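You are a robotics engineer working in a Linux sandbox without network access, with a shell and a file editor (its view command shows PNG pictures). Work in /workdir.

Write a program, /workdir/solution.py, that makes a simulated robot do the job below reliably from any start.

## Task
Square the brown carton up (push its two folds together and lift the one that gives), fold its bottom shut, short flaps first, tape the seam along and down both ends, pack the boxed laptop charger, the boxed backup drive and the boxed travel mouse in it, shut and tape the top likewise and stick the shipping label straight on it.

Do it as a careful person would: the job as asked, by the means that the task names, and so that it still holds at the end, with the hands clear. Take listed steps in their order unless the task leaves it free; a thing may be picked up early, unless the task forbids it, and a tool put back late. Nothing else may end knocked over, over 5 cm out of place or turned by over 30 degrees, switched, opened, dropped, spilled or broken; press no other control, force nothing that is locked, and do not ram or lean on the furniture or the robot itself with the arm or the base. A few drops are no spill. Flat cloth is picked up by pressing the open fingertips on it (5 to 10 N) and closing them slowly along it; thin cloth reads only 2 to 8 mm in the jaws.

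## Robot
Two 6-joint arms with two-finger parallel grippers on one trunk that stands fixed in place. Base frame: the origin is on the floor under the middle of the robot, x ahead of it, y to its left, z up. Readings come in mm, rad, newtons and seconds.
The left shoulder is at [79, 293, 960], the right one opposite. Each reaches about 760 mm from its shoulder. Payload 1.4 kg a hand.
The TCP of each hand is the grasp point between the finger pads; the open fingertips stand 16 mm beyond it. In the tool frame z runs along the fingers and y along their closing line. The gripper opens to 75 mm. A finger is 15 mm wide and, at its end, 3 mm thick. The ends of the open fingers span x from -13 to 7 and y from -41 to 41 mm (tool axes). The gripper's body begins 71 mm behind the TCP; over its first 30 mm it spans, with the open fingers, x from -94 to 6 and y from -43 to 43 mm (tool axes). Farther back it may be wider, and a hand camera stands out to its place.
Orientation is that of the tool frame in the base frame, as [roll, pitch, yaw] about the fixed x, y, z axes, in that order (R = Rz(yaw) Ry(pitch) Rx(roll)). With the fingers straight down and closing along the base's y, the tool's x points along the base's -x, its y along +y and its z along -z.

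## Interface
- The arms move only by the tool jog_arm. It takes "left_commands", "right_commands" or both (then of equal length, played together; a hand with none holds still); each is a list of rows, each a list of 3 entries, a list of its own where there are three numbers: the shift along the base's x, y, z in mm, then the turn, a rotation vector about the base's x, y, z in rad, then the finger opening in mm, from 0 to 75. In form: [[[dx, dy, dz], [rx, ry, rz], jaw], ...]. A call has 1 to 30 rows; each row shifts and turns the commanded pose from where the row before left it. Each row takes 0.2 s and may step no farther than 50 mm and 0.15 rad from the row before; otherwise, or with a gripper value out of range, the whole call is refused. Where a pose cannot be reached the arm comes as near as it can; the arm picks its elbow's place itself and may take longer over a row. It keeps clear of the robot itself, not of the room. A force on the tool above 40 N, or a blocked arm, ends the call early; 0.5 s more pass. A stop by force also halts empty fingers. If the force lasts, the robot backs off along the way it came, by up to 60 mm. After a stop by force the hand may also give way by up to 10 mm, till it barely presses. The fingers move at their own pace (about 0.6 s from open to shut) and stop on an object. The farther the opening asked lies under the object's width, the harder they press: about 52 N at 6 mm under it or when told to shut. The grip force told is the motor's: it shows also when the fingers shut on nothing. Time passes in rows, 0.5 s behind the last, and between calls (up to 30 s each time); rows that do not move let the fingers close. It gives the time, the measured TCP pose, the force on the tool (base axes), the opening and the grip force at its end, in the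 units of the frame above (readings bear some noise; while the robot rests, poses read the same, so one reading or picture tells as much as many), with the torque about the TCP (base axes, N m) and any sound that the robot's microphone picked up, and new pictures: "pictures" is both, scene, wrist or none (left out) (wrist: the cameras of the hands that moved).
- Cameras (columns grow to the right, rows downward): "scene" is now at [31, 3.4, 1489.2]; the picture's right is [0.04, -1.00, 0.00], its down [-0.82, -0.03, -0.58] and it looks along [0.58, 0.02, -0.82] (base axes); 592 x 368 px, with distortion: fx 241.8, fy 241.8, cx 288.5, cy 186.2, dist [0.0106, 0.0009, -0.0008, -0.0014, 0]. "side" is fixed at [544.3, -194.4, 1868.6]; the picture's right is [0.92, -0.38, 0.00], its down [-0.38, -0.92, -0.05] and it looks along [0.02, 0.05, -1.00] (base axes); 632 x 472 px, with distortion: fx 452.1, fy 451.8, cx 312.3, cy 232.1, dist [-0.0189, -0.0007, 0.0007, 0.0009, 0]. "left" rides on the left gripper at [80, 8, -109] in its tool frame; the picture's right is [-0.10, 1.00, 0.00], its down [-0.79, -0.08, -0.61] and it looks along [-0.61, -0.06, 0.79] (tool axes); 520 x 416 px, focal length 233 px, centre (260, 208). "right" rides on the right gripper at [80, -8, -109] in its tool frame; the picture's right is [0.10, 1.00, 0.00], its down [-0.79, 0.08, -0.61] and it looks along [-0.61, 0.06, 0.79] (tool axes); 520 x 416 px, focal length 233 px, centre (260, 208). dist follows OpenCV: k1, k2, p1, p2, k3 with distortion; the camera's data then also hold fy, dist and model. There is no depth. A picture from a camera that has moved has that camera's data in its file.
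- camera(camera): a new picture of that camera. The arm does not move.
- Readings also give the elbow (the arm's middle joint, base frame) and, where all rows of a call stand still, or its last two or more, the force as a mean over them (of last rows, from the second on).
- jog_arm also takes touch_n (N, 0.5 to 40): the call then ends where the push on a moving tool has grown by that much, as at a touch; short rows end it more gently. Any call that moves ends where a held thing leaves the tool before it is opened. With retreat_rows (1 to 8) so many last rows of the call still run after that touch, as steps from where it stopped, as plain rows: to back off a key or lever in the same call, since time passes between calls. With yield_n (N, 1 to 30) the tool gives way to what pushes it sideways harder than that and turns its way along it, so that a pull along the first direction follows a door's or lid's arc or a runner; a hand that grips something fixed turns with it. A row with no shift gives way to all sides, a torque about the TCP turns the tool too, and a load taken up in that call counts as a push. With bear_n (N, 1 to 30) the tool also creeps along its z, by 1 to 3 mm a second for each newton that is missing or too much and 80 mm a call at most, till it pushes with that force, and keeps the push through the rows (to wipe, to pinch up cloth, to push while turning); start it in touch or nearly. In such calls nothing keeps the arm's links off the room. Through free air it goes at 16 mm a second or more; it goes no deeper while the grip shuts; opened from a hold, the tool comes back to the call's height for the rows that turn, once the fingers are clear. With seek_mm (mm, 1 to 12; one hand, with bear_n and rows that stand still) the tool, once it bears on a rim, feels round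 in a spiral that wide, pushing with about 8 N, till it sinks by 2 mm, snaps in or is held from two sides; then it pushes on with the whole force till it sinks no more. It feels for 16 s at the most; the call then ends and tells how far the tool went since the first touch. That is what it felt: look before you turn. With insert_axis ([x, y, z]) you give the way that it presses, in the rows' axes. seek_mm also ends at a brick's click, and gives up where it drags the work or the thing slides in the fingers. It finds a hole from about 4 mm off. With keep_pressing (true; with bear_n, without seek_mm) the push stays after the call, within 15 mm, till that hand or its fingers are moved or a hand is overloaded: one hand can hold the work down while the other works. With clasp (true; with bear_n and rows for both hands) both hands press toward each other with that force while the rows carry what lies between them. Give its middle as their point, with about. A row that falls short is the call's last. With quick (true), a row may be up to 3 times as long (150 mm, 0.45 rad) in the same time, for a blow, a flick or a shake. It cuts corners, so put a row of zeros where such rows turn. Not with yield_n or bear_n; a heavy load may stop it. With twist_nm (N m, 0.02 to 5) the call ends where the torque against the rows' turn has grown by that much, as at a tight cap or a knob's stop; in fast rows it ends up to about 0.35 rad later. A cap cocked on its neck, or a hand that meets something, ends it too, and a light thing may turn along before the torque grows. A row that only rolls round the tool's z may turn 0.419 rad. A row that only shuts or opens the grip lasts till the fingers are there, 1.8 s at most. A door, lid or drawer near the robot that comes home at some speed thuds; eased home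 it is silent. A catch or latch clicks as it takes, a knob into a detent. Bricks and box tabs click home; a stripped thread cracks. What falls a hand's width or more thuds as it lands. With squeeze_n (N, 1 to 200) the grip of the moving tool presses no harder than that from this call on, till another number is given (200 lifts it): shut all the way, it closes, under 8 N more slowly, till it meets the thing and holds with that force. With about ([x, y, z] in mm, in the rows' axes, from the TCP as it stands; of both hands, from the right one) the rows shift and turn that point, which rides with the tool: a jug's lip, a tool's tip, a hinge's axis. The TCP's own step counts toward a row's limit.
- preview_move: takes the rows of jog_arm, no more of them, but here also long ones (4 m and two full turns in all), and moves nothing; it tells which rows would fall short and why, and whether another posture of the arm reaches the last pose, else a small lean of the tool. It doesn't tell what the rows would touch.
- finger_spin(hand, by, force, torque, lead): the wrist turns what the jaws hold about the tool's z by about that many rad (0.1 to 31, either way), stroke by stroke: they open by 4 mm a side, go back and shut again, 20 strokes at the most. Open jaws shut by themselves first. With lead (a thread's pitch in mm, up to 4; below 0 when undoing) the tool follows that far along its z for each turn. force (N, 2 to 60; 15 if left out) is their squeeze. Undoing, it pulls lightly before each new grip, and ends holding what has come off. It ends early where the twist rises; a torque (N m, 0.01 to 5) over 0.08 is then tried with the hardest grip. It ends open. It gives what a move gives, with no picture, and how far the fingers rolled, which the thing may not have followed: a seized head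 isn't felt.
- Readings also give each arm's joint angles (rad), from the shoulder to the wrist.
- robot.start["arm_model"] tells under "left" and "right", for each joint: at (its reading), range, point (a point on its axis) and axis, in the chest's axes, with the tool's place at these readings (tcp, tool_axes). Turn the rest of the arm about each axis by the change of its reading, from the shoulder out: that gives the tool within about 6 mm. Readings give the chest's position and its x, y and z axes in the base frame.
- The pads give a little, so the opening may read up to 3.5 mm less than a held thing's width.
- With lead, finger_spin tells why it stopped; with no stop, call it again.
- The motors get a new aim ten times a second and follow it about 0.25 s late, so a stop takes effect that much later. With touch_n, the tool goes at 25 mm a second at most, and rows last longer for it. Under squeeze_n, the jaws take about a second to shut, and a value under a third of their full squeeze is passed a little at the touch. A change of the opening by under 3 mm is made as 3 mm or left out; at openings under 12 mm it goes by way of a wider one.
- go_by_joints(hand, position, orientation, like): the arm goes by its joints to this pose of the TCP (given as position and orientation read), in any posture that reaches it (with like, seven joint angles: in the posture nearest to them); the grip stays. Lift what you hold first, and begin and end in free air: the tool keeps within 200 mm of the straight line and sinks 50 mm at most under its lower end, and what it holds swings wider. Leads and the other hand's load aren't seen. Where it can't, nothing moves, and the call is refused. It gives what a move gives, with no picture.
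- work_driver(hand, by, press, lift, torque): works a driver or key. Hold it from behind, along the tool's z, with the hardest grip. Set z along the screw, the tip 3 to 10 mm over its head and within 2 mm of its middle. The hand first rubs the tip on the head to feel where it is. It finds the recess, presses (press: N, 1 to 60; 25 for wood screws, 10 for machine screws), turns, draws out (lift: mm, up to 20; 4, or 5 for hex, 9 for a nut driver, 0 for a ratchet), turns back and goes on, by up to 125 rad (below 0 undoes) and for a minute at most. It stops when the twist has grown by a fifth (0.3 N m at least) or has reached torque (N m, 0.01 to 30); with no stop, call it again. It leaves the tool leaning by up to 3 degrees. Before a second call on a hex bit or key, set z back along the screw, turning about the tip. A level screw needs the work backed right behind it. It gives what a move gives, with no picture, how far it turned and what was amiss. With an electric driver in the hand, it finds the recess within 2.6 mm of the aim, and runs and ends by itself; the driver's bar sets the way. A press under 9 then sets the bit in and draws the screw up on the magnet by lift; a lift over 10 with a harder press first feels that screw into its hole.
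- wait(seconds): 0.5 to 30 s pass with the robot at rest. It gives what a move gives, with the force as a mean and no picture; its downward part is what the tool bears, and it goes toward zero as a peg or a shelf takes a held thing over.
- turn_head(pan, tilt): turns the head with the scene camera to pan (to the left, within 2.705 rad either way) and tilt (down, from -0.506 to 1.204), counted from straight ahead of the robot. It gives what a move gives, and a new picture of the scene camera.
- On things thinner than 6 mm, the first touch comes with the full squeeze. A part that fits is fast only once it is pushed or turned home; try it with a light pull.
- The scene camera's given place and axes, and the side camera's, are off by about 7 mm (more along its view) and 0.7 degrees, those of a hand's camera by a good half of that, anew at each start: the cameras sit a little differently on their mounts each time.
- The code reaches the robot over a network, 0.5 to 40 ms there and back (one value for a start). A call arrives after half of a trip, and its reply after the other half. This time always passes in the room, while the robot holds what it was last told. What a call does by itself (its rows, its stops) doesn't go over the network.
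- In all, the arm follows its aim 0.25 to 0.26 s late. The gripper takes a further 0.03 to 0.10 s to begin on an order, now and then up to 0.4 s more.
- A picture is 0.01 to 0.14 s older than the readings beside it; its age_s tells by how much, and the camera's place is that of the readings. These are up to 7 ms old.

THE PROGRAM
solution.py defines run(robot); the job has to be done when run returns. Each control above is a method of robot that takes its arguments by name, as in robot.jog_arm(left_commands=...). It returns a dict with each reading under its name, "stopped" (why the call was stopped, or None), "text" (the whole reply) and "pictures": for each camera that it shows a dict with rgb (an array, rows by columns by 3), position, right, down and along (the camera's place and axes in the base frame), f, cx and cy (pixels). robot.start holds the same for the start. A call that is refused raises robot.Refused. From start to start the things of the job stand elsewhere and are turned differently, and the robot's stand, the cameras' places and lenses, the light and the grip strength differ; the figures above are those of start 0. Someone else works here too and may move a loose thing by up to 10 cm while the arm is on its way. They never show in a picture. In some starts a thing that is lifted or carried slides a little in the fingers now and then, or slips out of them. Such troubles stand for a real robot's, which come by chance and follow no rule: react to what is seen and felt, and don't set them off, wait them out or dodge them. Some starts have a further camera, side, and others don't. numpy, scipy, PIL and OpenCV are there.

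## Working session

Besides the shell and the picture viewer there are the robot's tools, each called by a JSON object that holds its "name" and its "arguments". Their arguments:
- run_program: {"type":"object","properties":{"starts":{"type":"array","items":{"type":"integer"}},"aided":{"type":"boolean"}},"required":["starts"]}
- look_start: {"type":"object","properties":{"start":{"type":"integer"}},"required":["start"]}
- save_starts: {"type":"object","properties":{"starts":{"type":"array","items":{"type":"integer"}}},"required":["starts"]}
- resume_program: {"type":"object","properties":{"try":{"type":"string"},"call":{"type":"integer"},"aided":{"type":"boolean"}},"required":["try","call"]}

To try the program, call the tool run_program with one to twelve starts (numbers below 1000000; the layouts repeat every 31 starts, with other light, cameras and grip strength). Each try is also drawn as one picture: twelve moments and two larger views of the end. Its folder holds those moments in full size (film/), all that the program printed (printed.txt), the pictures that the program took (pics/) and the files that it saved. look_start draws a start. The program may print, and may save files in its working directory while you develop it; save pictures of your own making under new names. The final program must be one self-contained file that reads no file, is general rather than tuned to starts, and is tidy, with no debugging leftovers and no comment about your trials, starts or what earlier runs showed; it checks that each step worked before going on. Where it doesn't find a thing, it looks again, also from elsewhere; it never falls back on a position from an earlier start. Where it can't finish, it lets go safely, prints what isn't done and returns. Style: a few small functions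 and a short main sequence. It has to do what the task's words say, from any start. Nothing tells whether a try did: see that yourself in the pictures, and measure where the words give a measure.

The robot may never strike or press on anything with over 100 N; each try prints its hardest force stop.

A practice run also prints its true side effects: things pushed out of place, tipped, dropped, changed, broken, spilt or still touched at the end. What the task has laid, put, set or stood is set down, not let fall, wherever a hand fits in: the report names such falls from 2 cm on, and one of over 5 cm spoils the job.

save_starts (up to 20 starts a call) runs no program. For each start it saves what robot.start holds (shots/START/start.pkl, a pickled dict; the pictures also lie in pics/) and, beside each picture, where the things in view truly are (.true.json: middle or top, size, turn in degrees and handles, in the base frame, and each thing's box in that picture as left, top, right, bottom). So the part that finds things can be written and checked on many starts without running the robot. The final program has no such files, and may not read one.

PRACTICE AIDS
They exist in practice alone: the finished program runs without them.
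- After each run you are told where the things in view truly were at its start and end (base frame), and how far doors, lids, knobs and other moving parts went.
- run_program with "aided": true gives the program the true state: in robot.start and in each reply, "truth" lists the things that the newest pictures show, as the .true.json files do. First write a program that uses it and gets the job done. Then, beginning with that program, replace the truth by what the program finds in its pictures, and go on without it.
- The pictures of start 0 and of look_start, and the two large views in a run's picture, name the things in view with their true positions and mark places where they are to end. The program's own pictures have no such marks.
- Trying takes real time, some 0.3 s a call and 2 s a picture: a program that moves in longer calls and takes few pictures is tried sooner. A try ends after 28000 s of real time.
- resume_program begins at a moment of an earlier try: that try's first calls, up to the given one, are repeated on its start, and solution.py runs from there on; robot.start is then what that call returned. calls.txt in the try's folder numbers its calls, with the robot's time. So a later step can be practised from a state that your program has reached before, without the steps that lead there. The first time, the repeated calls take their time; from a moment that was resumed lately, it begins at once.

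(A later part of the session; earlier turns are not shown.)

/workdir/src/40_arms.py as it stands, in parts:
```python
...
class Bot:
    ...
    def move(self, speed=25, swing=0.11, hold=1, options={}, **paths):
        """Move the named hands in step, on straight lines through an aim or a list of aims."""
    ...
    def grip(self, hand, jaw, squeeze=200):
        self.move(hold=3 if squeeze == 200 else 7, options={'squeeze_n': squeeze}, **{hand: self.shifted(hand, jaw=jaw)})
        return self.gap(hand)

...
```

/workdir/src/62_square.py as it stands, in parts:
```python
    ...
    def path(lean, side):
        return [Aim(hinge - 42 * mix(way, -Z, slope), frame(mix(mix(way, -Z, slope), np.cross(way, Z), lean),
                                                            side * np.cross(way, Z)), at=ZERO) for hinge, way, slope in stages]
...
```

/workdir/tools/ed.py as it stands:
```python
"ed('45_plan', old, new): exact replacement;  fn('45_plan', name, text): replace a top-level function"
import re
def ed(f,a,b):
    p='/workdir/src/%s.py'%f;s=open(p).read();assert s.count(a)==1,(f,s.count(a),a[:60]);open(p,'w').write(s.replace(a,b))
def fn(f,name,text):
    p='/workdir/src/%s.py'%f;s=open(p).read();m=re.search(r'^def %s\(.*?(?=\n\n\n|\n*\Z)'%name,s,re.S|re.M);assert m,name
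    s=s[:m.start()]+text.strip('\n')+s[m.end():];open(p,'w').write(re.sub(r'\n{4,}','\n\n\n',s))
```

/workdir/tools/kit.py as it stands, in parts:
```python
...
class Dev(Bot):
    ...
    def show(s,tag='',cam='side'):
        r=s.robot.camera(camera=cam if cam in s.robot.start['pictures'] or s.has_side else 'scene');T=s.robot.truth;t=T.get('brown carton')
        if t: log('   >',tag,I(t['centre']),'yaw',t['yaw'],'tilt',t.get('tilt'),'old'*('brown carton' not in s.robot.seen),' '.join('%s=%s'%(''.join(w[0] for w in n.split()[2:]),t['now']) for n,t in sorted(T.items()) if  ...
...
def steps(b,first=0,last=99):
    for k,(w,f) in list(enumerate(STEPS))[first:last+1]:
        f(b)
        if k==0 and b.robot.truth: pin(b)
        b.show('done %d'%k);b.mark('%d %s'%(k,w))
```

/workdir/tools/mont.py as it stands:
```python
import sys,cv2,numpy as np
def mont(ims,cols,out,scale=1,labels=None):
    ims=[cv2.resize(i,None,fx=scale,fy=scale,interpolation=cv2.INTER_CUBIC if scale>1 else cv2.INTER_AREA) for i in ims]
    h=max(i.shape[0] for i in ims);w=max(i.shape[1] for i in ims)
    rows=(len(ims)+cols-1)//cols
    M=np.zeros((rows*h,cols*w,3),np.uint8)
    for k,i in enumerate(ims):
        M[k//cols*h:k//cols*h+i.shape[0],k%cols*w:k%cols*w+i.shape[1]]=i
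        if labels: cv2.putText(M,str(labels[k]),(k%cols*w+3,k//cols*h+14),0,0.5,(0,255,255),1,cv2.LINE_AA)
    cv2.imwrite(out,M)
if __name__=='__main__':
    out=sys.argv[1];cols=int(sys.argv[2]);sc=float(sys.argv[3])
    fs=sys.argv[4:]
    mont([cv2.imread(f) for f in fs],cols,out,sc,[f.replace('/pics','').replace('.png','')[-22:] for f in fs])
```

```bash
cd /workdir && tools/seg 146_start56 "MARK 1" FAILED 170 | tail -90; ls runs/146_start56/pics | tail -40
```

```text
tip_up:1477 304 r [377 -169 920] e [4 1 4] [0 -4 -1] F [0 0 1] g3 
tip_up:1479 306 r [401 -170 981] e [6 2 3] [1 -5 -1] F [-1 -2 1] g3 
tip_up:1480 309 r [474 -216 1017] e [-1 -2 -5] [0 0 -1] F [0 0 -1] g3 
tip_up:1481 312 r [504 -187 995] e [-14 -11 5] [-5 4 3] F [-6 -4 21] g4 
tip_up:1482 313 r [524 -176 1002] e [6 0 12] [0 -3 0] F [0 -1 10] g30 
tip_up:1483 316 r [593 -120 997] e [27 14 47] [6 -12 -1] F [0 1 23] g29 
tip_up:1484 318 r [594 -119 998] e [29 15 48] [7 -12 -1] F [0 1 24] g44 
tip_up:1485 320 r [534 -164 1019] e [2 0 -1] [0 -1 0] F [2 2 0] g45 
go:935 321 l [439 300 1335] e [-1 0 -3] [0 1 0] F [0 0 1] g75 
go:935 327 r [440 -301 1330] e [1 -1 -7] [-1 1 0] F [0 1 -2] g45 
 # ease left 25 (-58, 55, 0)
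go:935 332 l [407 -50 1051] e [2 0 2] [0 0 1] F [1 0 0] g75 
 # ease right 25 (42, 55, 0)
go:935 336 r [378 -266 1049] e [2 -2 0] [-1 -1 -1] F [1 1 1] g75 
 # fit watch_carton carton 0.48 [435.4 -192.8 119.8 -21. 0.7 -1.1 -1.3 -10.2] ERR along -0.6 across -3.1 yaw -0.2
 > done 2 [365 -204 859] yaw -60 tilt 89 bbf=-11 ftf=14 ltf=-6.7 lw=68.3 
MARK 2 stand it bottom up call 174 t 338.4
go:935 342 r [439 -297 1329] e [-1 3 -9] [-1 1 0] F [0 0 -1] g75 
 # ease left 14 (-59, 50, 2)
go:935 345 l [296 -104 1019] e [-3 1 -3] [1 0 -1] F [1 -1 -1] g30 
 # fit glance carton 0.34 [434.9 -192.4 119.8 -21.4 -5.4 -0.8 -1.4 -10.3] ERR along -0 across -3.4 yaw -0.3
pinch_fla:1577 349 l [317 -137 972] e [-3 2 0] [1 0 -1] F [-1 2 -1] g30 
pinch_fla:1578 350 l [318 -138 973] e [-2 2 1] [0 0 0] F [0 1 1] g3 
pinch_fla:1580 351 l [318 -137 972] e [-2 2 0] [0 0 0] F [-1 1 4] g3 
draw_to:1666 354 l [369 -93 973] e [-1 2 1] [0 0 1] F [1 0 0] g3 
 > drawn [393 -172 861] yaw -75 tilt 90 bbf=-11 ftf=11.7 ltf=-6.7 lw=72.6 
crease_ri:1689 355 l [359 -97 971] e [-6 0 0] [0 2 0] F [0 0 7] g3 
 > bent [385 -174 859] yaw -76 tilt 88 bbf=-11 ftf=15.2 ltf=-6.7 lw=72.7 
 # fit glance carton 0.36 [459.9 -179.9 102.2 -16.8 -4.5 0.9 -0.3 -11.1] ERR along -3.2 across -0.1 yaw -1.4
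 # ease right 6 (74, 60, 60)
go:935 361 r [435 -303 978] e [0 -2 -1] [-1 0 0] F [-1 1 0] g0 
 # fit glance carton 0.40 [458.3 -179. 103.4 -17.1 0.6 -0.5 2.7 -10.1] ERR along -1.9 across -1.9 yaw -0.5
press_fla:1644 365 r [427 -278 966] e [-2 -2 -4] [0 0 0] F [2 -2 0] g0 
follow:712 366 r [423 -252 961] e [0 -2 -4] [0 0 1] F [-1 -3 0] g0 
follow:712 368 r [420 -229 949] e [-5 0 1] [1 1 1] F [0 -3 4] g0 
follow:712 369 r [421 -215 925] e [-12 4 2] [2 2 0] F [-3 0 3] g0 
follow:712 370 r [425 -215 910] e [-20 7 5] [2 4 0] F [-3 2 9] g0 
 > right [389 -172 859] yaw -75 tilt 89 bbf=-11.3 fbf=-2.6 ftf=14.4 lw=86.5 rbf=81.5 
crease_ri:1696 372 r [456 -269 973] e [-1 1 -2] [0 0 0] F [-2 1 0] g0 
go:935 376 r [440 -298 1331] e [0 1 -7] [-1 1 0] F [0 0 2] g0 
draw_to:1666 379 l [374 -159 973] e [0 0 1] [0 0 -1] F [-1 3 -1] g3 
withdraw:1594 381 l [372 -158 972] e [-2 0 0] [0 0 -1] F [0 -1 1] g30 
withdraw:1595 382 l [359 -143 1000] e [0 -1 -4] [0 0 0] F [1 0 -1] g30 
go:935 386 l [440 301 1332] e [1 1 -6] [0 1 1] F [1 0 0] g30 
 > free [433 -218 860] yaw -48 tilt 89 bbf=-10.9 rbf=40.1 
 # stands 0.0
 # ease right 14 (-44, 65, 5)
go:935 391 r [459 -267 1022] e [0 0 -2] [0 0 1] F [0 0 0] g30 
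 # fit glance carton 0.46 [491.8 -177.7 131.7 -8.8 0.7 41. -1.5 -9.4] ERR along 1.2 across -3.5 yaw 0.1
pinch_fla:1577 395 r [481 -285 966] e [-1 -1 1] [0 0 -1] F [0 0 2] g30 
pinch_fla:1578 397 r [481 -284 965] e [-1 0 0] [0 0 0] F [0 0 2] g3 
pinch_fla:1580 398 r [481 -284 965] e [-2 1 0] [0 0 0] F [1 -1 10] g3 
shut_shor:1716 399 r [471 -292 963] e [-8 -5 -2] [-1 2 0] F [0 -1 13] g3 
 # ease left 20 (-48, 40, -90)
go:935 404 l [353 -100 981] e [-3 1 2] [0 0 -1] F [-1 0 1] g0 
 # fit glance carton 0.29 [483.5 -185.9 131.5 -9.4 0.5 41.3 -6.5 -7.9] ERR along 0.8 across -4.9 yaw 0.1
press_fla:1644 408 l [362 -126 968] e [-3 2 0] [0 0 0] F [-2 2 -1] g0 
follow:712 409 l [383 -146 966] e [2 1 2] [0 -1 0] F [-2 4 0] g0 
follow:712 410 l [393 -142 929] e [-4 17 -18] [5 2 1] F [-5 10 2] g0 
follow:712 412 l [404 -151 900] e [-7 20 -24] [6 2 1] F [-4 6 2] g0 
follow:712 413 l [408 -154 889] e [-6 11 -16] [4 2 0] F [0 3 0] g0 
 > left [429 -236 857] yaw -47 tilt 86 bbf=-13.8 ftf=18.6 ltf=-11 lw=44.6 rbf=20.5 
 # RETRY press 0 [-1. -1.4 -15.7]
withdraw:1594 414 l [412 -156 906] e [-2 9 -14] [3 1 1] F [1 2 0] g0 
withdraw:1595 416 l [389 -133 969] e [3 0 -1] [0 -1 0] F [2 -1 0] g0 
 # ease left 20 (-48, 40, -90)
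go:935 418 l [348 -110 978] e [1 -1 0] [0 0 -1] F [1 -2 0] g0 
 # fit glance carton 0.20 [490.3 -204.7 132.4 -20.4 5.3 29.7 -6.4 -6.4] ERR along 6.9 across -4.5 yaw 0.6
press_fla:1644 422 l [361 -134 969] e [-2 1 1] [0 0 -1] F [-1 1 0] g0 
follow:712 423 l [383 -152 965] e [2 3 1] [0 0 1] F [-2 3 -1] g0 
follow:712 424 l [394 -151 933] e [-2 16 -15] [4 1 2] F [-3 9 2] g0 
follow:712 426 l [409 -158 902] e [0 20 -22] [6 2 2] F [-2 5 1] g0 
follow:712 427 l [405 -158 888] e [-4 14 -17] [4 2 1] F [1 3 1] g0 
 > left [429 -236 857] yaw -47 tilt 86 bbf=-14.2 ftf=17 ltf=-11 lw=39.2 rbf=19.3 
 # RETRY press 0 [-3.6 1.8 -16.6]
withdraw:1594 428 l [410 -162 906] e [1 10 -14] [3 1 1] F [1 1 0] g0 
withdraw:1595 430 l [382 -142 969] e [2 -1 -1] [0 -1 0] F [2 -1 1] g0 
 # ease left 20 (-48, 40, -90)
go:935 431 l [352 -120 980] e [2 0 0] [0 0 0] F [2 -1 1] g0 
 # fit glance carton 0.25 [493.3 -208.3 132.3 -22.7 1.1 30.7 -6.5 -5.6] ERR along 3 across -4.8 yaw 0.9
press_fla:1644 435 l [368 -139 969] e [-1 1 1] [0 0 0] F [-2 1 0] g0 
follow:712 437 l [385 -151 962] e [2 4 -2] [1 0 1] F [-3 7 0] g0 
follow:712 438 l [400 -153 933] e [2 15 -14] [4 1 2] F [-4 8 0] g0 
follow:712 439 l [406 -159 903] e [-2 19 -21] [6 2 2] F [-2 7 0] g0 
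follow:712 440 l [406 -161 890] e [-4 11 -15] [4 1 1] F [0 2 1] g0 
 > left [429 -236 857] yaw -47 tilt 86 bbf=-14.6 ftf=16.9 ltf=-11.5 lw=36.4 rbf=18.9 
 # RETRY press 0 [-3.8 -0.7 -15.3]
withdraw:1594 442 l [411 -163 906] e [0 9 -14] [3 1 1] F [1 2 -2] g0 
withdraw:1595 443 l [386 -143 970] e [3 -2 0] [0 -1 0] F [2 -2 1] g0 
FAILED Trouble('a flap does not go down') [('steps', 145), ('shut_short_flaps', 1718), ('press_flap', 1652)]
229_right.json
229_right.png
235_side.json
235_side.png
243_side.json
243_side.png
245_scene.json
245_scene.png
248_scene.json
248_scene.png
249_left.json
249_left.png
250_right.json
250_right.png
257_scene.json
257_scene.png
258_left.json
258_left.png
259_right.json
259_right.png
265_side.json
265_side.png
270_scene.json
270_scene.png
271_left.json
271_left.png
272_right.json
272_right.png
278_side.json
278_side.png
283_scene.json
283_scene.png
284_left.json
284_left.png
285_right.json
285_right.png
291_side.json
291_side.png
294_side.json
294_side.png
```

```bash
cd /workdir && cd runs/146_start56/pics && python3 ../../../tools/mont.py /tmp/o.png 3 1 258_left.png 265_side.png 271_left.png 257_scene.png 270_scene.png 243_side.png; cd /workdir; cat src/68_turn.py; tools/seg 146_start56 "MARK 1" "done 2" 150 | head -50
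```

```text
# ---------------------------------------------------------------- turning the carton over

AXLE_HEIGHT, AXLE_OFF, CLASP = 100.0, 50.0, 12.0


def foremost(tool, direction):
    """The corner of the shut fingertips that leads in a direction."""
    return TIP + np.clip(tool.T @ direction * 5, -1, 1) * [10, 3, 0]


def roll_over(bot, place):
    """Lift the carton between two fingertips on its ends, so that it swings onto its far wall; tells whether it has."""
    pose, solids = bot.belief['carton'], bot.belief.solids('carton')
    along, around = level(pose[2]), obstacles(bot, ['carton'])
    axle, lying = on_bench(pose, AXLE_HEIGHT) + AXLE_OFF * level(pose[2] + 90), SHORT / 2 + BOARD + AXLE_OFF
    heights = AXLE_HEIGHT + np.array([0, 5, 12, 24, 36, 48, 58, 66, 70, 60, 45, lying - AXLE_HEIGHT])
    middles = [on_bench(axle + share * (on_bench(place) - axle), height) for share, height in zip(np.linspace(0, 1, 12), heights)]
    scenes = [around + [(normals @ spin.T, offsets - normals @ axle + normals @ spin.T @ middle, True)
                        for normals, offsets in map(faces, solids)]
              for middle, angle in zip(middles, (0, 2, 6, 12, 20, 30, 45, 65, 80, 90, 90, 90)) for spin in [turn(along, angle)]]

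    def pivots(hand):
        inward = -SIDE[hand] * along
        for tool in sorted((tool for tool in TOOLS if inward @ tool[:, 2] > 0.4), key=lambda tool: -inward @ tool[:, 2]):
            yield [Aim(middle - (LONG / 2 + BOARD + off) * inward, tool, 0, at=foremost(tool, inward))
                   for middle, off in zip(middles + middles[::11], [0] * 12 + [26] * 2)]
    paths = {hand: choose(bot, hand, pivots(hand), scenes + scenes[::11], enough=12)[:12] for hand in HANDS}
    leads = dict.fromkeys(HANDS, ZERO)

    def both(step, off=0, push=0):
        return {hand: aims[step]._replace(point=aims[step].point + leads[hand] + off * SIDE[hand] * along,
                                          force=-push * SIDE[hand] * along) for hand, aims in paths.items()}
    for hand, aim in both(0, 26).items():
        go(bot, hand, aim)
    for step, off, push in [(0, 16, 0), (0, 8, 0), (0, 0, 0), (0, 0, CLASP / 2)] + [(k, 0, CLASP) for k in range(12)]:
        bot.move(6, **both(step, off, push))
        misses = {hand: bot.where(hand, aims[step].at).point - aims[step].point for hand, aims in paths.items()}
        leads = {hand: leads[hand] - 0.6 * (miss - (miss @ along) * along) for hand, miss in misses.items()}
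        bot.note('clasp', step, *[np.round(np.array([along, np.cross(along, Z), Z]) @ v).astype(int) for v in (*misses.values(), *leads.values())])
        if step in (4, 6, 8, 10, 11): bot.show()  # DEV
        if push and (misses['right'] - misses['left']) @ along > 22:
            bot.note('RETRY slipped at', step)
            break
    bot.move(**both(step))
    bot.move(10, **both(step, 26))
    if step > 5:
        bot.belief.set('carton', [*middles[step][:2], pose[2]], [1, 1, 1], lying_shape)
    watch_carton(bot, np.pad([12, 12, 6], (0, len(bot.belief['carton']) - 3)))
    return step > 5


def lying_shape(pose):
    """The carton on its far wall, about the axle that it swung on; its top flaps point along v."""
    origin, u, v = placed(pose)
    half = (UPSIDE_DOWN + BOARD) / 2
    return [slab('card', origin + (AXLE_HEIGHT - half) * v, (LONG / 2 + BOARD) * u, half * v, (SHORT + 2 * BOARD) * Z)]


def turn_over(bot):
    """Turn the carton onto its taped bottom, in two quarter turns."""
    place = work_place(bot)
    if not any(roll_over(bot, place) for _ in range(3)):
        raise Trouble('the carton slips from the fingertips')
    bot.mark('lying')
    origin, _, v = placed(bot.belief['carton'])
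    tip_up(bot, origin + (AXLE_HEIGHT - FLAP) * v + (SHORT + 1.5 * BOARD) * Z, -v, place, UPRIGHT)
    watch_carton(bot, [15, 15, 8, 1, 5, 5, 5, 10])
MARK 1 square the carton up call 152 t 290.0
go:935 295 l [439 299 1334] e [0 -1 -3] [1 1 0] F [1 -1 0] g75 
 # ease right 14 (-43, 30, -109)
go:935 300 r [289 -156 945] e [-1 1 -3] [1 1 0] F [0 -1 0] g75 
tip_up:1476 303 r [372 -168 911] e [-2 1 -6] [0 1 0] F [1 2 -1] g75 
tip_up:1477 304 r [377 -169 920] e [4 1 4] [0 -4 -1] F [0 0 1] g3 
tip_up:1479 306 r [401 -170 981] e [6 2 3] [1 -5 -1] F [-1 -2 1] g3 
tip_up:1480 309 r [474 -216 1017] e [-1 -2 -5] [0 0 -1] F [0 0 -1] g3 
tip_up:1481 312 r [504 -187 995] e [-14 -11 5] [-5 4 3] F [-6 -4 21] g4 
tip_up:1482 313 r [524 -176 1002] e [6 0 12] [0 -3 0] F [0 -1 10] g30 
tip_up:1483 316 r [593 -120 997] e [27 14 47] [6 -12 -1] F [0 1 23] g29 
tip_up:1484 318 r [594 -119 998] e [29 15 48] [7 -12 -1] F [0 1 24] g44 
tip_up:1485 320 r [534 -164 1019] e [2 0 -1] [0 -1 0] F [2 2 0] g45 
go:935 321 l [439 300 1335] e [-1 0 -3] [0 1 0] F [0 0 1] g75 
go:935 327 r [440 -301 1330] e [1 -1 -7] [-1 1 0] F [0 1 -2] g45 
 # ease left 25 (-58, 55, 0)
go:935 332 l [407 -50 1051] e [2 0 2] [0 0 1] F [1 0 0] g75 
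 # ease right 25 (42, 55, 0)
go:935 336 r [378 -266 1049] e [2 -2 0] [-1 -1 -1] F [1 1 1] g75 
 # fit watch_carton carton 0.48 [435.4 -192.8 119.8 -21. 0.7 -1.1 -1.3 -10.2] ERR along -0.6 across -3.1 yaw -0.2
 > done 2 [365 -204 859] yaw -60 tilt 89 bbf=-11 ftf=14 ltf=-6.7 lw=68.3 
```

View /tmp/o.png

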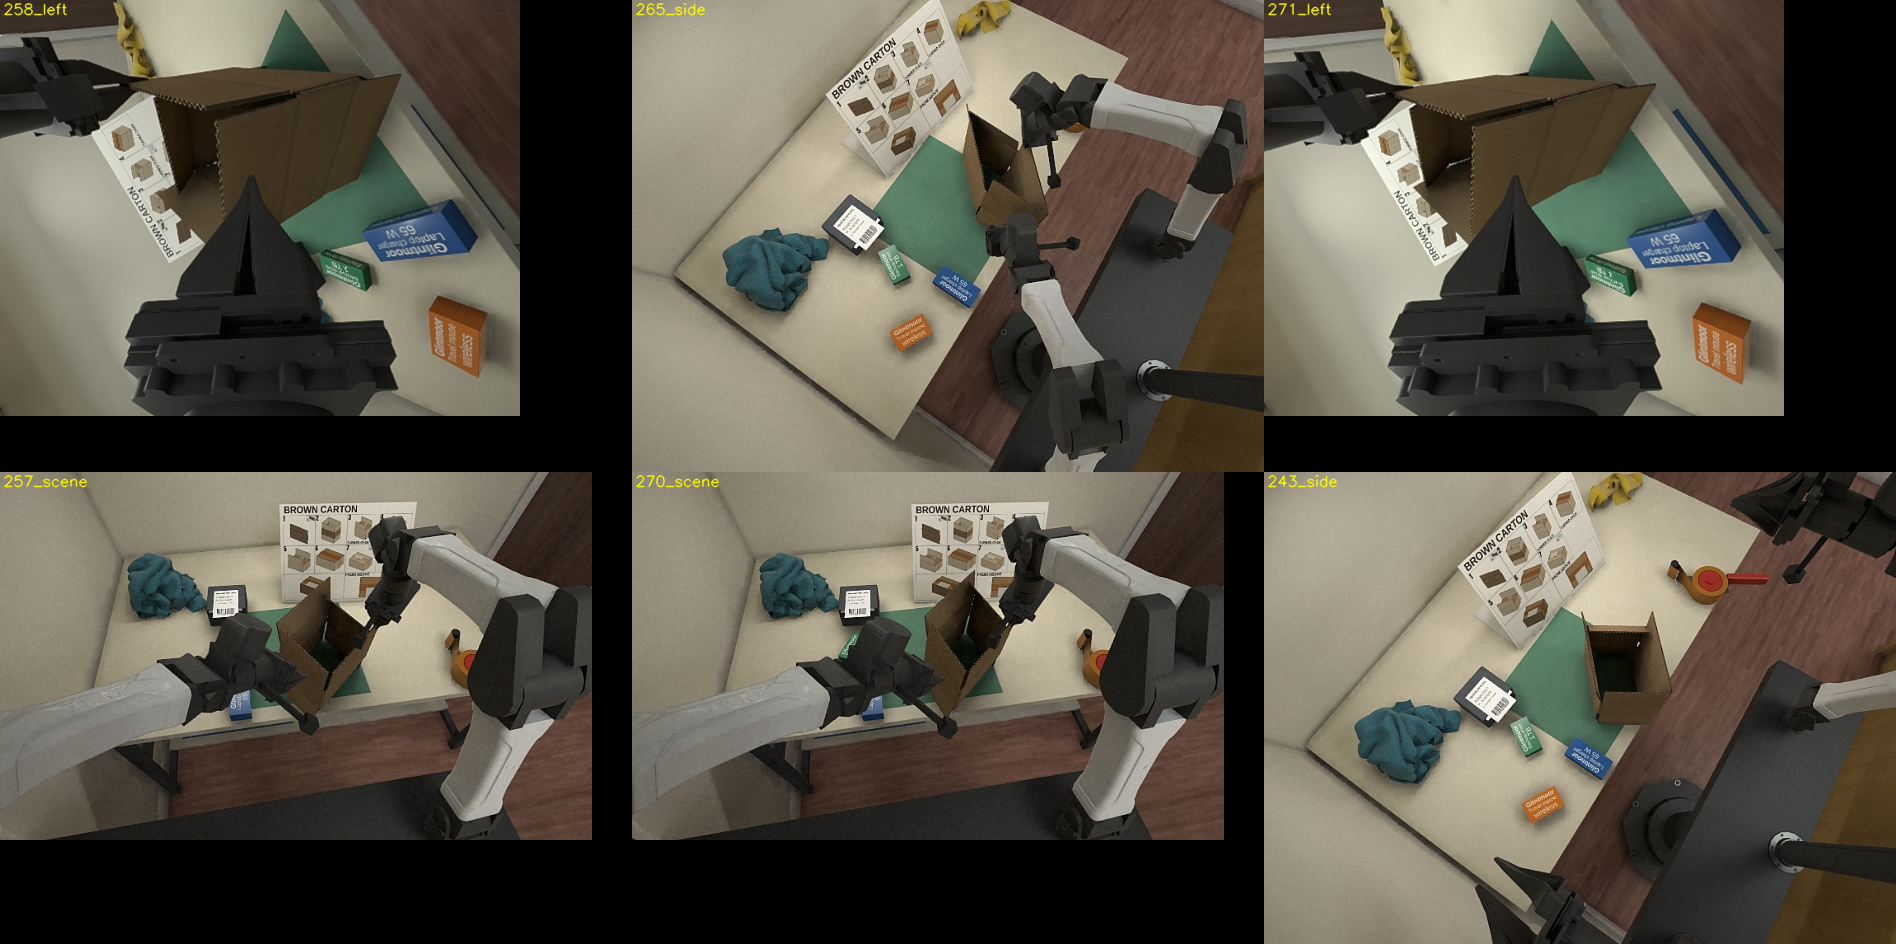

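```bash
cd /workdir && grep -n "def tip_up" -A45 src/62_square.py; for s in 57 58 59 61 82 55 60; do echo == $s; tools/seg 146_start$s "MARK 1" "done 2" 150 | grep -E "tip_up:148[1-3]|done 2"; done; ls runs/146_start56/film runs/146_start56/pics | tr '\n' ' ' | sed 's/[0-9]*_[a-z]*.json//g'
```

```text
111:def tip_up(bot, hinge, ahead, place, height):
112-    """Lift the lying carton by the upper long flap that points at the robot, and stand it on its far end.
113-
114-    height is that of the flap's hinge once the carton stands.
115-    """
116-    onward, width = level(place[2] - 90), SHORT + 1.5 * BOARD
117-
118-    def tilted(angle):
119-        return on_bench(place) + (26 - width / 2) * onward + turn(np.cross(onward, Z), angle) @ (width * onward + height * Z)
120-    stages = [(hinge - 85 * ahead + 30 * Z, ahead, 35), (hinge - 75 * ahead - 12 * Z, ahead, 32),
121-              (hinge - 12 * Z, ahead, 32), (hinge, ahead, 32), (hinge + 50 * Z + 10 * ahead, ahead, 55),
122-              (tilted(35) + 16 * Z, onward, 72), *((tilted(angle), onward, 72) for angle in (31, 20, 11, 1)),
123-              (tilted(1) + 70 * Z - 45 * onward, onward, 72)]
124-
125-    def path(lean, side):
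126-        return [Aim(hinge - 42 * mix(way, -Z, slope), frame(mix(mix(way, -Z, slope), np.cross(way, Z), lean),
127-                                                            side * np.cross(way, Z)), at=ZERO) for hinge, way, slope in stages]
128-    go(bot, 'left', REST)
129-    aims = choose(bot, 'right', (path(lean, side) for lean in (0, 15, -15, 30, -30) for side in (1, -1)),
130-                  [obstacles(bot, ['carton'])], enough=14)
131-    go(bot, 'right', aims[0]._replace(jaw=75))
132-    bot.move(15, right=aims[1:4])
133-    if not 0.7 < bot.grip('right', 0) < 8:
134-        raise Trouble('the flap is not in the fingers')
135-    bot.move(12, right=aims[4])
136-    bot.move(12, hold=2, right=aims[5])
137-    bot.move(8, right=aims[6:8])
138-    bot.grip('right', 30)
139-    bot.move(8, right=aims[8:10])
140-    bot.grip('right', 45)
141-    bot.move(15, right=aims[10])
142-    bot.belief.set('carton', [*place, 0, 0, 0, 0, -5], [1] * 8, partial(box_shape, height))
143-
144-
145-def work_place(bot):
146-    """Where the carton is folded and taped: well on the bench, and with room for the gun before the leaflet."""
147-    place = inboard(bot, np.array([462, -170, 132]), 120)
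148-    gun = on_bench(place, 55) - 255 * level(place[2]) + np.outer((-30, 30), level(place[2] + 90))
149-    while clearance(gun, bot.fixtures) < 8:
150-        place, gun = place - 5 * bot.edge[0], gun - 5 * bot.edge[0]
151-    return place
152-
153-
154-def stand_tube(bot):
155-    """Stand the squared carton on its top flaps; it sways as it is set down."""
156-    pose, place = bot.belief['carton'], work_place(bot)
== 57
tip_up:1481 385 r [503 -177 993] e [3 -1 3] [-1 0 0] F [-1 -1 0] g3 
tip_up:1482 386 r [503 -177 993] e [3 -1 3] [-1 0 0] F [-1 -1 -1] g30 
tip_up:1483 389 r [546 -134 951] e [-1 0 1] [0 1 1] F [-2 -1 -1] g30 
 > done 2 [400 -196 861] yaw -48 tilt 90 bbf=-6.2 ftf=1.8 lw=71.9 
== 58
tip_up:1481 306 r [498 -180 990] e [-2 -4 0] [-1 0 0] F [-2 -2 0] g3 
tip_up:1482 308 r [498 -177 991] e [-2 0 1] [-1 0 0] F [-1 -1 0] g30 
tip_up:1483 310 r [544 -133 950] e [-3 0 1] [0 1 1] F [-3 -1 -1] g30 
 > done 2 [391 -202 861] yaw -48 tilt 90 bbf=-4.3 lw=70.5 
== 59
tip_up:1481 379 r [500 -174 986] e [0 2 -3] [-1 0 0] F [-2 -1 -1] g2 
tip_up:1482 380 r [500 -174 987] e [0 2 -3] [-1 0 0] F [-1 0 0] g30 
tip_up:1483 383 r [546 -130 945] e [-1 4 -4] [0 1 0] F [-2 -1 -1] g30 
 > done 2 [399 -213 861] yaw -49 tilt 90 bbf=-5.6 lw=73.2 
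== 61
tip_up:1481 310 r [497 -179 989] e [-3 -3 -1] [-1 1 0] F [-1 0 0] g2 
tip_up:1482 312 r [497 -177 990] e [-3 0 0] [-1 0 0] F [1 0 0] g30 
tip_up:1483 314 r [543 -135 950] e [-4 -1 0] [0 1 0] F [-2 -1 0] g30 
 > done 2 [395 -210 861] yaw -44 tilt 90 bbf=-4.5 lw=71.1 
== 82
tip_up:1481 288 r [498 -179 988] e [-2 -3 -2] [-1 0 1] F [-3 0 -1] g2 
tip_up:1482 290 r [498 -178 988] e [-2 -2 -2] [-1 0 0] F [-1 -1 0] g30 
tip_up:1483 293 r [546 -133 949] e [-1 0 0] [0 0 1] F [-2 -1 -1] g30 
 > done 2 [396 -202 861] yaw -48 tilt 90 bbf=-5.7 lw=71.9 
== 55
tip_up:1481 312 r [499 -180 989] e [-1 -4 -1] [-1 1 0] F [-2 -1 0] g3 
tip_up:1482 314 r [500 -179 989] e [-1 -3 -1] [0 0 0] F [-1 -1 0] g30 
tip_up:1483 317 r [545 -135 952] e [-2 -2 2] [0 0 0] F [-1 -1 0] g30 
 > done 2 [405 -205 861] yaw -49 tilt 90 bbf=-5 lw=71.5 
== 60
tip_up:1481 330 r [498 -178 989] e [-2 -2 -1] [-1 0 1] F [-2 -2 0] g2 
tip_up:1482 331 r [499 -176 990] e [-1 0 0] [0 0 1] F [-1 0 0] g30 
tip_up:1483 334 r [549 -134 951] e [1 0 2] [0 0 0] F [-3 -1 -1] g30 
 > done 2 [402 -209 861] yaw -49 tilt 90 bbf=-5.4 lw=71.7 
runs/146_start56/film: 00_0s.png 01_32s.png 02_57s.png 03_93s.png 04_139s.png 05_165s.png 06_202s.png 07_247s.png 08_328s.png 09_388s.png 10_405s.png 11_443s.png  runs/146_start56/pics:  000_left.png  000_right.png  000_scene.png  000_side.png  004_scene.png  008_left.png  012_left.png  015_left.png  019_left.png  023_left.png  027_left.png  031_left.png  035_left.png  039_left.png  045_right.png  049_right.png  053_right.png  057_right.png  061_right.png  065_right.png  069_right.png  073_right.png  077_right.png  079_side.png  085_scene.png  086_right.png  103_scene.png  104_right.png  110_right.png  113_scene.png  117_scene.png  118_right.png  123_right.png  127_scene.png  131_scene.png  132_left.png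  158_right.png  160_side.png  162_side.png  168_side.png  171_side.png  176_scene.png  180_left.png  181_right.png  182_side.png  200_scene.png  204_left.png  205_right.png  206_side.png  212_scene.png  213_left.png  214_right.png  219_side.png  221_side.png  223_scene.png  224_left.png  227_scene.png  228_left.png  229_right.png  235_side.png  243_side.png  245_scene.png  248_scene.png  249_left.png  250_right.png  257_scene.png  258_left.png  259_right.png  265_side.png  270_scene.png  271_left.png  272_right.png  278_side.png  283_scene.png  284_left.png  285_right.png  291_side.png  294_side.png 
```

```bash
cd /workdir && python3 - <<'EOF'
import sys; sys.path.insert(0,'tools')
from ed import *
ed('62_square',"""    bot.move(12, right=aims[4])
    bot.move(12, hold=2, right=aims[5])
    bot.move(8, right=aims[6:8])
    bot.grip('right', 30)
    bot.move(8, right=aims[8:10])
""","""    bot.move(12, right=aims[4])
    bot.show('lifted')
    bot.move(12, hold=2, right=aims[5])
    bot.show('hung')
    bot.move(8, right=aims[6:8])
    bot.show('down')
    bot.grip('right', 30)
    bot.show('open')
    bot.move(8, right=aims[8:10])
    bot.show('stood')
""")
EOF
tools/sol <<'EOF'
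steps(b,2,3)
EOF
sed -n 154,175p src/62_square.py
```

```text
    while clearance(gun, bot.fixtures) < 8:
        place, gun = place - 5 * bot.edge[0], gun - 5 * bot.edge[0]
    return place


def stand_tube(bot):
    """Stand the squared carton on its top flaps; it sways as it is set down."""
    pose, place = bot.belief['carton'], work_place(bot)
    ahead, sway = placed(pose)[2], -30 * level(place[2])
    hinge = np.mean(creases(pose)[2:], 0) + BOARD / 2 * Z - WALL / 2 * ahead
    tip_up(bot, hinge, ahead, place + sway, UPSIDE_DOWN)
    bot.belief.mean[bot.belief.slots['carton'][:3]] = place
    watch_carton(bot, [15, 15, 8, 8, 5, 5, 5, 10])
```

{"name": "resume_program", "arguments": {"try": "146_start56", "call": 152, "aided": true}}

```text
start 56: the program ran to its end; ended at 312 s after 10 calls; force stops 0; side effects: carton back bottom is still touched; carton left bottom is still touched; picture: runs/147_start56/film.png
truly, at the start (base frame, mm): boxed laptop charger middle [453.0, 49.0, 757.0], turned -1.0 degrees; brown carton inside top [529.0, -184.0, 818.0], turned -115.0 degrees; boxed backup drive middle [630.0, 90.0, 752.0], turned -29.0 degrees; boxed travel mouse middle [487.0, 214.0, 758.0], turned -118.0 degrees; shipping label middle [753.0, 65.0, 815.0], turned -94.0 degrees; brown carton front bottom flap middle [489.0, -166.0, 742.0], turned to 0.0 degrees (shut 90.0, open 0.0); brown carton back bottom flap middle [426.0, -302.0, 751.0], turned to 0.0 degrees (shut 90.0, open 0.0); brown carton left bottom flap middle [505.0, -140.0, 748.0], turned to 0.0 degrees (shut 90.0, open 0.0); brown carton right bottom flap middle [417.0, -331.0, 744.0], turned to -0.0 degrees (shut 90.0, open 0.0); brown carton left wall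 middle [578.0, -174.0, 748.0], turned to 2.0 degrees (shut 90.0, open 0.0); brown carton back wall middle [502.0, -337.0, 751.0], turned to 178.0 degrees (shut 90.0, open 0.0); brown carton left top flap middle [650.0, -207.0, 748.0], turned to 0.0 degrees (shut 90.0, open 0.0); brown carton front top flap middle [641.0, -236.0, 742.0], turned to 0.0 degrees (shut 90.0, open 0.0); brown carton back top flap middle [578.0, -372.0, 751.0], turned to 0.0 degrees (shut 90.0, open 0.0)
truly, at the end (base frame, mm): brown carton middle [397.0, -193.0, 841.0], turned -44.0 degrees; boxed laptop charger middle [453.0, 49.0, 757.0], turned -1.0 degrees; brown carton inside top [434.0, -150.0, 907.0], turned -44.0 degrees; boxed backup drive middle [630.0, 90.0, 752.0], turned -29.0 degrees; boxed travel mouse middle [487.0, 214.0, 758.0], turned -118.0 degrees; shipping label middle [753.0, 65.0, 815.0], turned -94.0 degrees; brown carton back bottom flap middle [517.0, -179.0, 974.0], turned to -9.6 degrees (shut 90.0, open 0.0); brown carton right bottom flap middle [519.0, -272.0, 948.0], turned to -0.0 degrees (shut 90.0, open 0.0); brown carton back wall middle [538.0, -164.0, 894.0], turned to 124.1 degrees (shut 90.0, open 0.0); brown carton right wall middle [544.0, -253.0, 874.0], turned to 55.9 degrees (shut 90.0, open 0.0); brown carton front bottom flap middle [372.0, -213.0, 919.0], turned to -0.6 degrees (shut 90.0, open 0.0); brown carton left bottom flap middle [369.0, -125.0, 935.0], turned to 4.9 degrees (shut 90.0, open 0.0); brown carton back top flap middle [563.0, -145.0, 816.0], turned to 0.5 degrees (shut 90.0, open 0.0); brown carton left wall middle [392.0, -104.0, 862.0], turned to 55.9 degrees (shut 90.0, open 0.0); brown carton right top flap middle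 [567.0, -235.0, 800.0], turned to 0.1 degrees (shut 90.0, open 0.0); brown carton front top flap middle [431.0, -164.0, 773.0], turned to 24.8 degrees (shut 90.0, open 0.0)
truly, parts that move: brown carton front bottom flap turns from 90 (shut) to 0 (open) degrees: 0 at the start, -0.6 to 0 on the way, -0.6 at the end; brown carton back bottom flap turns from 90 (shut) to 0 (open) degrees: 0 at the start, -25.2 to 0.3 on the way, -9.6 at the end; brown carton left bottom flap turns from 90 (shut) to 0 (open) degrees: 0 at the start, 0 to 4.9 on the way, 4.9 at the end; brown carton right bottom flap turns from 90 (shut) to 0 (open) degrees: -0 at the start, -0 to -0 on the way, -0 at the end; brown carton left wall turns from 90 (shut) to 0 (open) degrees: 2 at the start, 2 to 135 on the way, 55.9 at the end; brown carton back wall turns from 90 (shut) to 0 (open) degrees: 178 at the start, 45 to 178 on the way, 124.1 at the end; brown carton left top flap turns from 90 (shut) to 0 (open) degrees: 0 at the start, -11.7 to 0.4 on the way, -11.7 at the end; brown carton front top flap turns from 90 (shut) to 0 (open) degrees: 0 at the start, 0 to 24.8 on the way, 24.8 at the end
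```

```bash
cd /workdir; sed -E 's/ +/ /g' runs/147_start56/log.txt | cut -c1-220; cat runs/147_start56/printed.txt | tail -5; ls runs/147_start56/pics | grep png | tail
```

```text
 ? left joints allow a turn about the tool's z of: [2.094, -1.92]
go:938 295 l [ 440 297 1332] e [ 0 -3 -5] [ 1 1 -1] F [ 1 -1 2] g75 
 # ease right 14 (-43, 30, -109)
 ? right joints allow a turn about the tool's z of: [1.745, -2.443]
go:938 300 r [ 289 -157 945] e [-2 1 -4] [0 1 0] F [0 0 0] g75 
tip_up:1497 302 r [ 372 -169 912] e [-2 1 -5] [0 1 0] F [ 0 0 -1] g75 
tip_up:1498 304 r [ 378 -170 922] e [5 0 6] [ 0 -4 -1] F [0 0 2] g3 
tip_up:1500 306 r [ 402 -170 982] e [8 2 3] [ 1 -5 -2] F [ 0 -2 1] g3 
 > lifted [ 438 -121 788] yaw -102.0 tilt 25 bbf=-24.4 lw=66.5 
tip_up:1502 309 r [ 474 -216 1016] e [-1 -1 -6] [ 0 0 -1] F [ 0 0 -1] g3 
 > hung [ 387 -196 845] yaw -50.0 tilt 55 bbf=-16.6 lw=55.6 
 ? stops so far: 1
 ? stopped in row 11 (right hand): the arm was blocked; the commanded pose is now the measured one
 TROUBLE stopped in row 11 (right hand): the arm was blocked; the commanded pose is now the measured one [] [array([ 512, -182, 979])]
FAILED Trouble('stopped in row 11 (right hand): the arm was blocked; the commanded pose is now the measured one') [('steps', 145), ('stand_tube', 1529), ('tip_up', 1504), ('move', 700), ('play', 27), ('play', 777)]
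 > [ 397 -193 841] yaw -44.0 tilt 68 bbf=-9.6 lbf=4.9 ltf=-11.7 lw=55.8 
193_side.png
195_side.png
198_side.png
```

```bash
cd /workdir && cd runs/147_start56/pics && python3 ../../../tools/mont.py /tmp/o.png 3 1 193_side.png 195_side.png 198_side.png; cd /workdir; ls runs/147_start56/film; grep -h "MARK 1 " runs/146_*/log.txt; grep -H "done 1\b" runs/146_*/log.txt | cut -c1-150; sed -n 1,110p src/62_square.py
```

```text
00_0s.png
01_17s.png
02_44s.png
03_64s.png
04_82s.png
05_99s.png
06_132s.png
07_156s.png
08_183s.png
09_221s.png
10_278s.png
11_312s.png
MARK 1 square the carton up call 154 t 291.1
MARK 1 square the carton up call 152 t 290.0
MARK 1 square the carton up call 195 t 363.4
MARK 1 square the carton up call 152 t 285.1
MARK 1 square the carton up call 192 t 358.0
MARK 1 square the carton up call 165 t 308.9
MARK 1 square the carton up call 153 t 288.1
MARK 1 square the carton up call 165 t 305.4
MARK 1 square the carton up call 139 t 267.5
runs/146_start55/log.txt:   > done 1 [ 456 -133  742] yaw -94.0 tilt 0  lw=83.3 
runs/146_start56/log.txt:   > done 1 [ 461 -162  742] yaw -97.0 tilt 0  lw=83.5 
runs/146_start57/log.txt:   > done 1 [ 461 -156  742] yaw -95.0 tilt 0  lw=82.9 
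runs/146_start58/log.txt:   > done 1 [ 472 -140  742] yaw -97.0 tilt 0  lw=83.1 
runs/146_start59/log.txt:   > done 1 [ 467 -128  742] yaw -95.0 tilt 0  lw=83.5 
runs/146_start60/log.txt:   > done 1 [ 468 -142  742] yaw -94.0 tilt 0  lw=83.5 
runs/146_start61/log.txt:   > done 1 [ 435 -158  742] yaw -90.0 tilt 0  lw=83.5 
runs/146_start62/log.txt:   > done 1 [ 438 -166  742] yaw -96.0 tilt 0  lw=83.1 
runs/146_start82/log.txt:   > done 1 [ 444 -119  742] yaw -93.0 tilt 0  lw=83.5 


# ---------------------------------------------------------------- squaring the carton up

def lower_tip(tool, jaw):
    return TIP - (jaw / 2 + 3) * Y * np.sign(tool[2, 1])


def toward_low_fold(pose, slope):
    """Frame of the right hand as it works on the high fold."""
    heading = min(pose[2] + 180, 72)
    return frame(mix(level(heading), -Z, slope), level(heading + 90))


def stop_paths(pose):
    _, u, v = placed(pose)
    for off, place in product((0, 15, 30), (0, -15, 15, -30, 30)):
        tool = frame(mix(mix(u, v, off), -Z, 55), -v)
        foot = on_bench(pose) - (LONG / 2 + 11 + off / 6) * u + place * v
        yield [Aim(foot + up * Z, tool, 0, at=lower_tip(tool, 0)) for up in (70, 6, 0)]


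def stop_low_fold(bot):
    """Stand the left fingertips on the bench, as a stop for the low fold."""
    go(bot, 'right', REST)
    before = bot.belief['carton']
    aims = choose(bot, 'left', stop_paths(before), [obstacles(bot, ['carton'])], enough=10)
    go(bot, 'left', aims[0])
    confirm(bot, 'carton', 'left')
    _, low, stop = (carried(aim, before, bot.belief['carton']) for aim in aims)
    bot.move(15, left=low)
    bot.move(5, left=stop._replace(force=-3 * Z))
    bot.move(left=stop._replace(force=6 * level(before[2]) - 16 * Z))


def crack(bot, push):
    """Push the high fold toward the stop with a finger's edge, and lift it till the carton gives."""
    pose = [*bot.belief['carton'][:3], 2]
    u = level(pose[2])
    high, tool = creases(pose)[2], toward_low_fold(pose, 55)
    under = lower_tip(tool, 0)
    edge, beside = 2 * TIP - under, on_bench(high + 18 * u)
    go(bot, 'right', Aim(beside + 70 * Z, tool, 0, at=under))
    bot.move(15, right=Aim(beside + 6 * Z, tool, at=under))
    bot.move(5, right=Aim(beside - 3 * Z, tool, None, -2 * Z, under))
    height = high[2] + 0.5 + bot.where('right', under).point[2] - BENCH
    for _ in range(4):
        bot.move(12, hold=0, right=Aim(high + 30 * u + Z, tool, at=edge))
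        bot.move(7, right=[Aim(high + out * u, tool, at=edge) for out in (25, -20)])
        miss = bot.where('right', edge).point[2] - height
        if abs(miss) < 1.3:
            break
        high[2] -= 0.8 * miss
    for force in (7, 14, push):
        start = bot.where('right', edge).point
        start += np.cross(u, np.cross(bot.aims['right'].point - start, u))
        bot.move(right=Aim(start, tool, None, -force * u - Z, edge))
    for angle in (8, 14, 20, 26, 36, 46):
        given = np.linalg.norm(bot.where('right', edge).point - start + 360 * u) < 349
        if angle < 30 or given:
            point = start + SHORT * (mix(u, Z, angle) - mix(u, Z, 2))
            bot.move(8, right=Aim(point, tool, None, -(6 if given else push) * mix(u, Z, angle / 2.5), edge))
    bot.move(12, right=Aim(start + 8 * u + 25 * Z, tool, at=edge))
    bot.move(right=Aim(start + 30 * u + 80 * Z, tool, 44, at=edge))
    bot.belief.set('carton', [*pose[:3], 16 if given else 2], [1] * 4, tube_shape)
    glance(bot, ['right'], 'carton', [5, 5, 2, 6], (30, 20, 12, 6, 4))
    bot.note('cracked', given, bot.belief['carton'])
    if bot.belief['carton'][3] < 5:
        raise Trouble('the carton does not give')


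def fold_over(bot):
    """Fork the high fold and swing it up and well past square, so that it springs back to square."""
    pose, slope, jaw = bot.belief['carton'], 62, 44
    u, foot, tool = level(pose[2]), creases(pose)[1], toward_low_fold(pose, slope)

    def fork(angle, force, clear=ZERO):
        corner = foot + SHORT * mix(u, Z, angle) + 2 * (u + Z)
        point = corner - jaw * np.cos(np.radians(slope)) * (Z + u / np.tan(np.radians(max(slope, angle))))
        return Aim(np.maximum(point, on_bench(point, 6)) + clear, tool, jaw, force, lower_tip(tool, jaw - 6))
    bot.move(15, right=[fork(pose[3], ZERO, 30 * u + 40 * Z), fork(pose[3], ZERO, 30 * u + 6 * Z),
                        fork(pose[3], ZERO, 5 * Z)])
    bot.show('forked')
    bot.move(10, right=[fork(angle, -4 * u, 4 * Z) for angle in np.linspace(pose[3], 75, 5)[1:]]
             + [fork(90, -4 * u - 8 * Z)])
    bot.show('up')
    bot.move(left=bot.shifted('left', -6 * u + 4 * Z, force=ZERO))
    bot.move(left=bot.shifted('left', -70 * u + 100 * Z))
    go(bot, 'left', REST)
    succeeds(partial(bot.move, 10, hold=8, right=[fork(angle, -2 * u - 11 * Z) for angle in (105, 120, 130, 138)]))
    bot.show('over')
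    bot.move(12, right=[fork(angle, -6 * Z) for angle in (125, 110, 95)] + [fork(88, ZERO)])
    bot.move(15, right=bot.shifted('right', 60 * u + 45 * Z))
    bot.show('let go')
    bot.belief.mean[bot.belief.slots['carton'][3]] = 87
    watch_carton(bot, [10, 10, 5, 5])


def open_fold(bot, pushes):
    slide_flat(bot)
    stop_low_fold(bot)
    crack(bot, next(pushes))


def square_up(bot):
    persist(bot, 'gun', ['right'], park_gun)
    persist(bot, 'carton', HANDS, open_fold, cycle((22, 25, 28)), tries=6)
    fold_over(bot)
```

View /tmp/o.png

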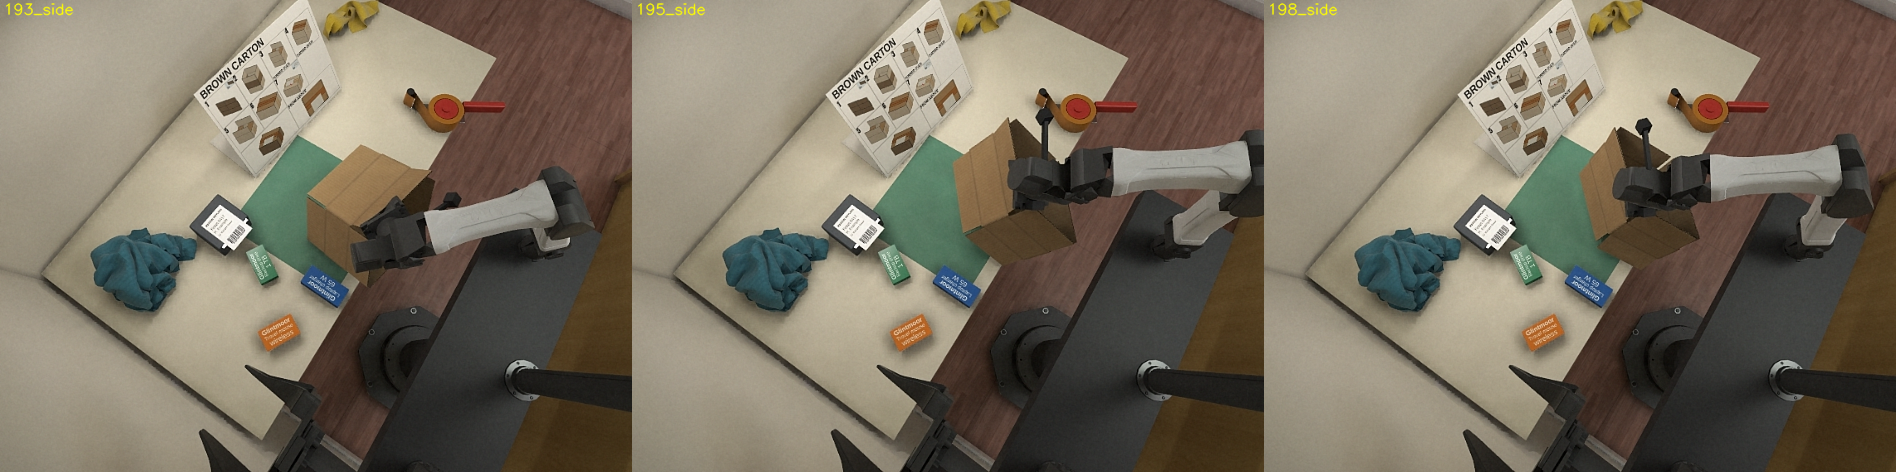

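```bash
cd /workdir && for d in runs/14[0-6]_*; do echo -n "$(basename $d) "; grep -B3 "tip_up:.*g75" $d/log.txt | grep "ease right" | tr '\n' ' '; grep -m1 -A0 "done 1" $d/log.txt | cut -c12-50 | tr '\n' ' ';  grep "fit watch_carton" $d/log.txt | head -1 | cut -c30-80; done 2>/dev/null | sed -E 's/ +/ /g'
```

```text
140_start52 0 [ 532 -108 787] yaw -47.0 tilt 90 b 0.72 [ 468.7 -168.2 132.8 0.6 78. 78.8 9
141_start52 142_start52 143_start46 143_start52 144_start46 145_start52 146_start55 # ease right 14 (-22, 34, -100) # ease right 14 (43, 35, 90) [ 456 -133 742] yaw -94.0 tilt 0 lw= 0.54 [ 450.4 -132.3 -94. 83. ] 
146_start56 # ease right 14 (-43, 30, -109) [ 461 -162 742] yaw -97.0 tilt 0 lw= 0.68 [ 456.3 -162.6 -98.3 82.7] 
146_start57 # ease right 14 (-24, 34, -100) # ease right 14 (42, 35, 90) [ 461 -156 742] yaw -95.0 tilt 0 lw= 0.72 [ 459.9 -163.6 -95.6 82.7] 
146_start58 # ease right 14 (-25, 34, -100) [ 472 -140 742] yaw -97.0 tilt 0 lw= 0.67 [ 475.6 -139.8 -97.2 82.8] 
146_start59 # ease right 14 (-22, 34, -100) # ease right 14 (43, 35, 90) [ 467 -128 742] yaw -95.0 tilt 0 lw= 0.67 [ 463.1 -122.1 -94.1 83.3] 
146_start60 # ease right 14 (-22, 34, -100) # ease right 14 (42, 35, 90) [ 468 -142 742] yaw -94.0 tilt 0 lw= 0.73 [ 463.8 -138.4 -94.1 83. ] 
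146_start61 # ease right 14 (-19, 34, -100) # ease right 14 (43, 35, 90) [ 435 -158 742] yaw -90.0 tilt 0 lw= 0.72 [ 438.9 -158.6 -90.6 83.1] 
146_start62 # ease right 14 (-24, 34, -100) # ease right 14 (43, 35, 90) [ 438 -166 742] yaw -96.0 tilt 0 lw= 0.74 [ 437.9 -163.1 -95.9 82.7] 
146_start82 # ease right 14 (-21, 34, -100) # ease right 14 (43, 35, 90) [ 444 -119 742] yaw -93.0 tilt 0 lw= 0.73 [ 443.4 -120.5 -93.2 83. ] 
146_start84 
```

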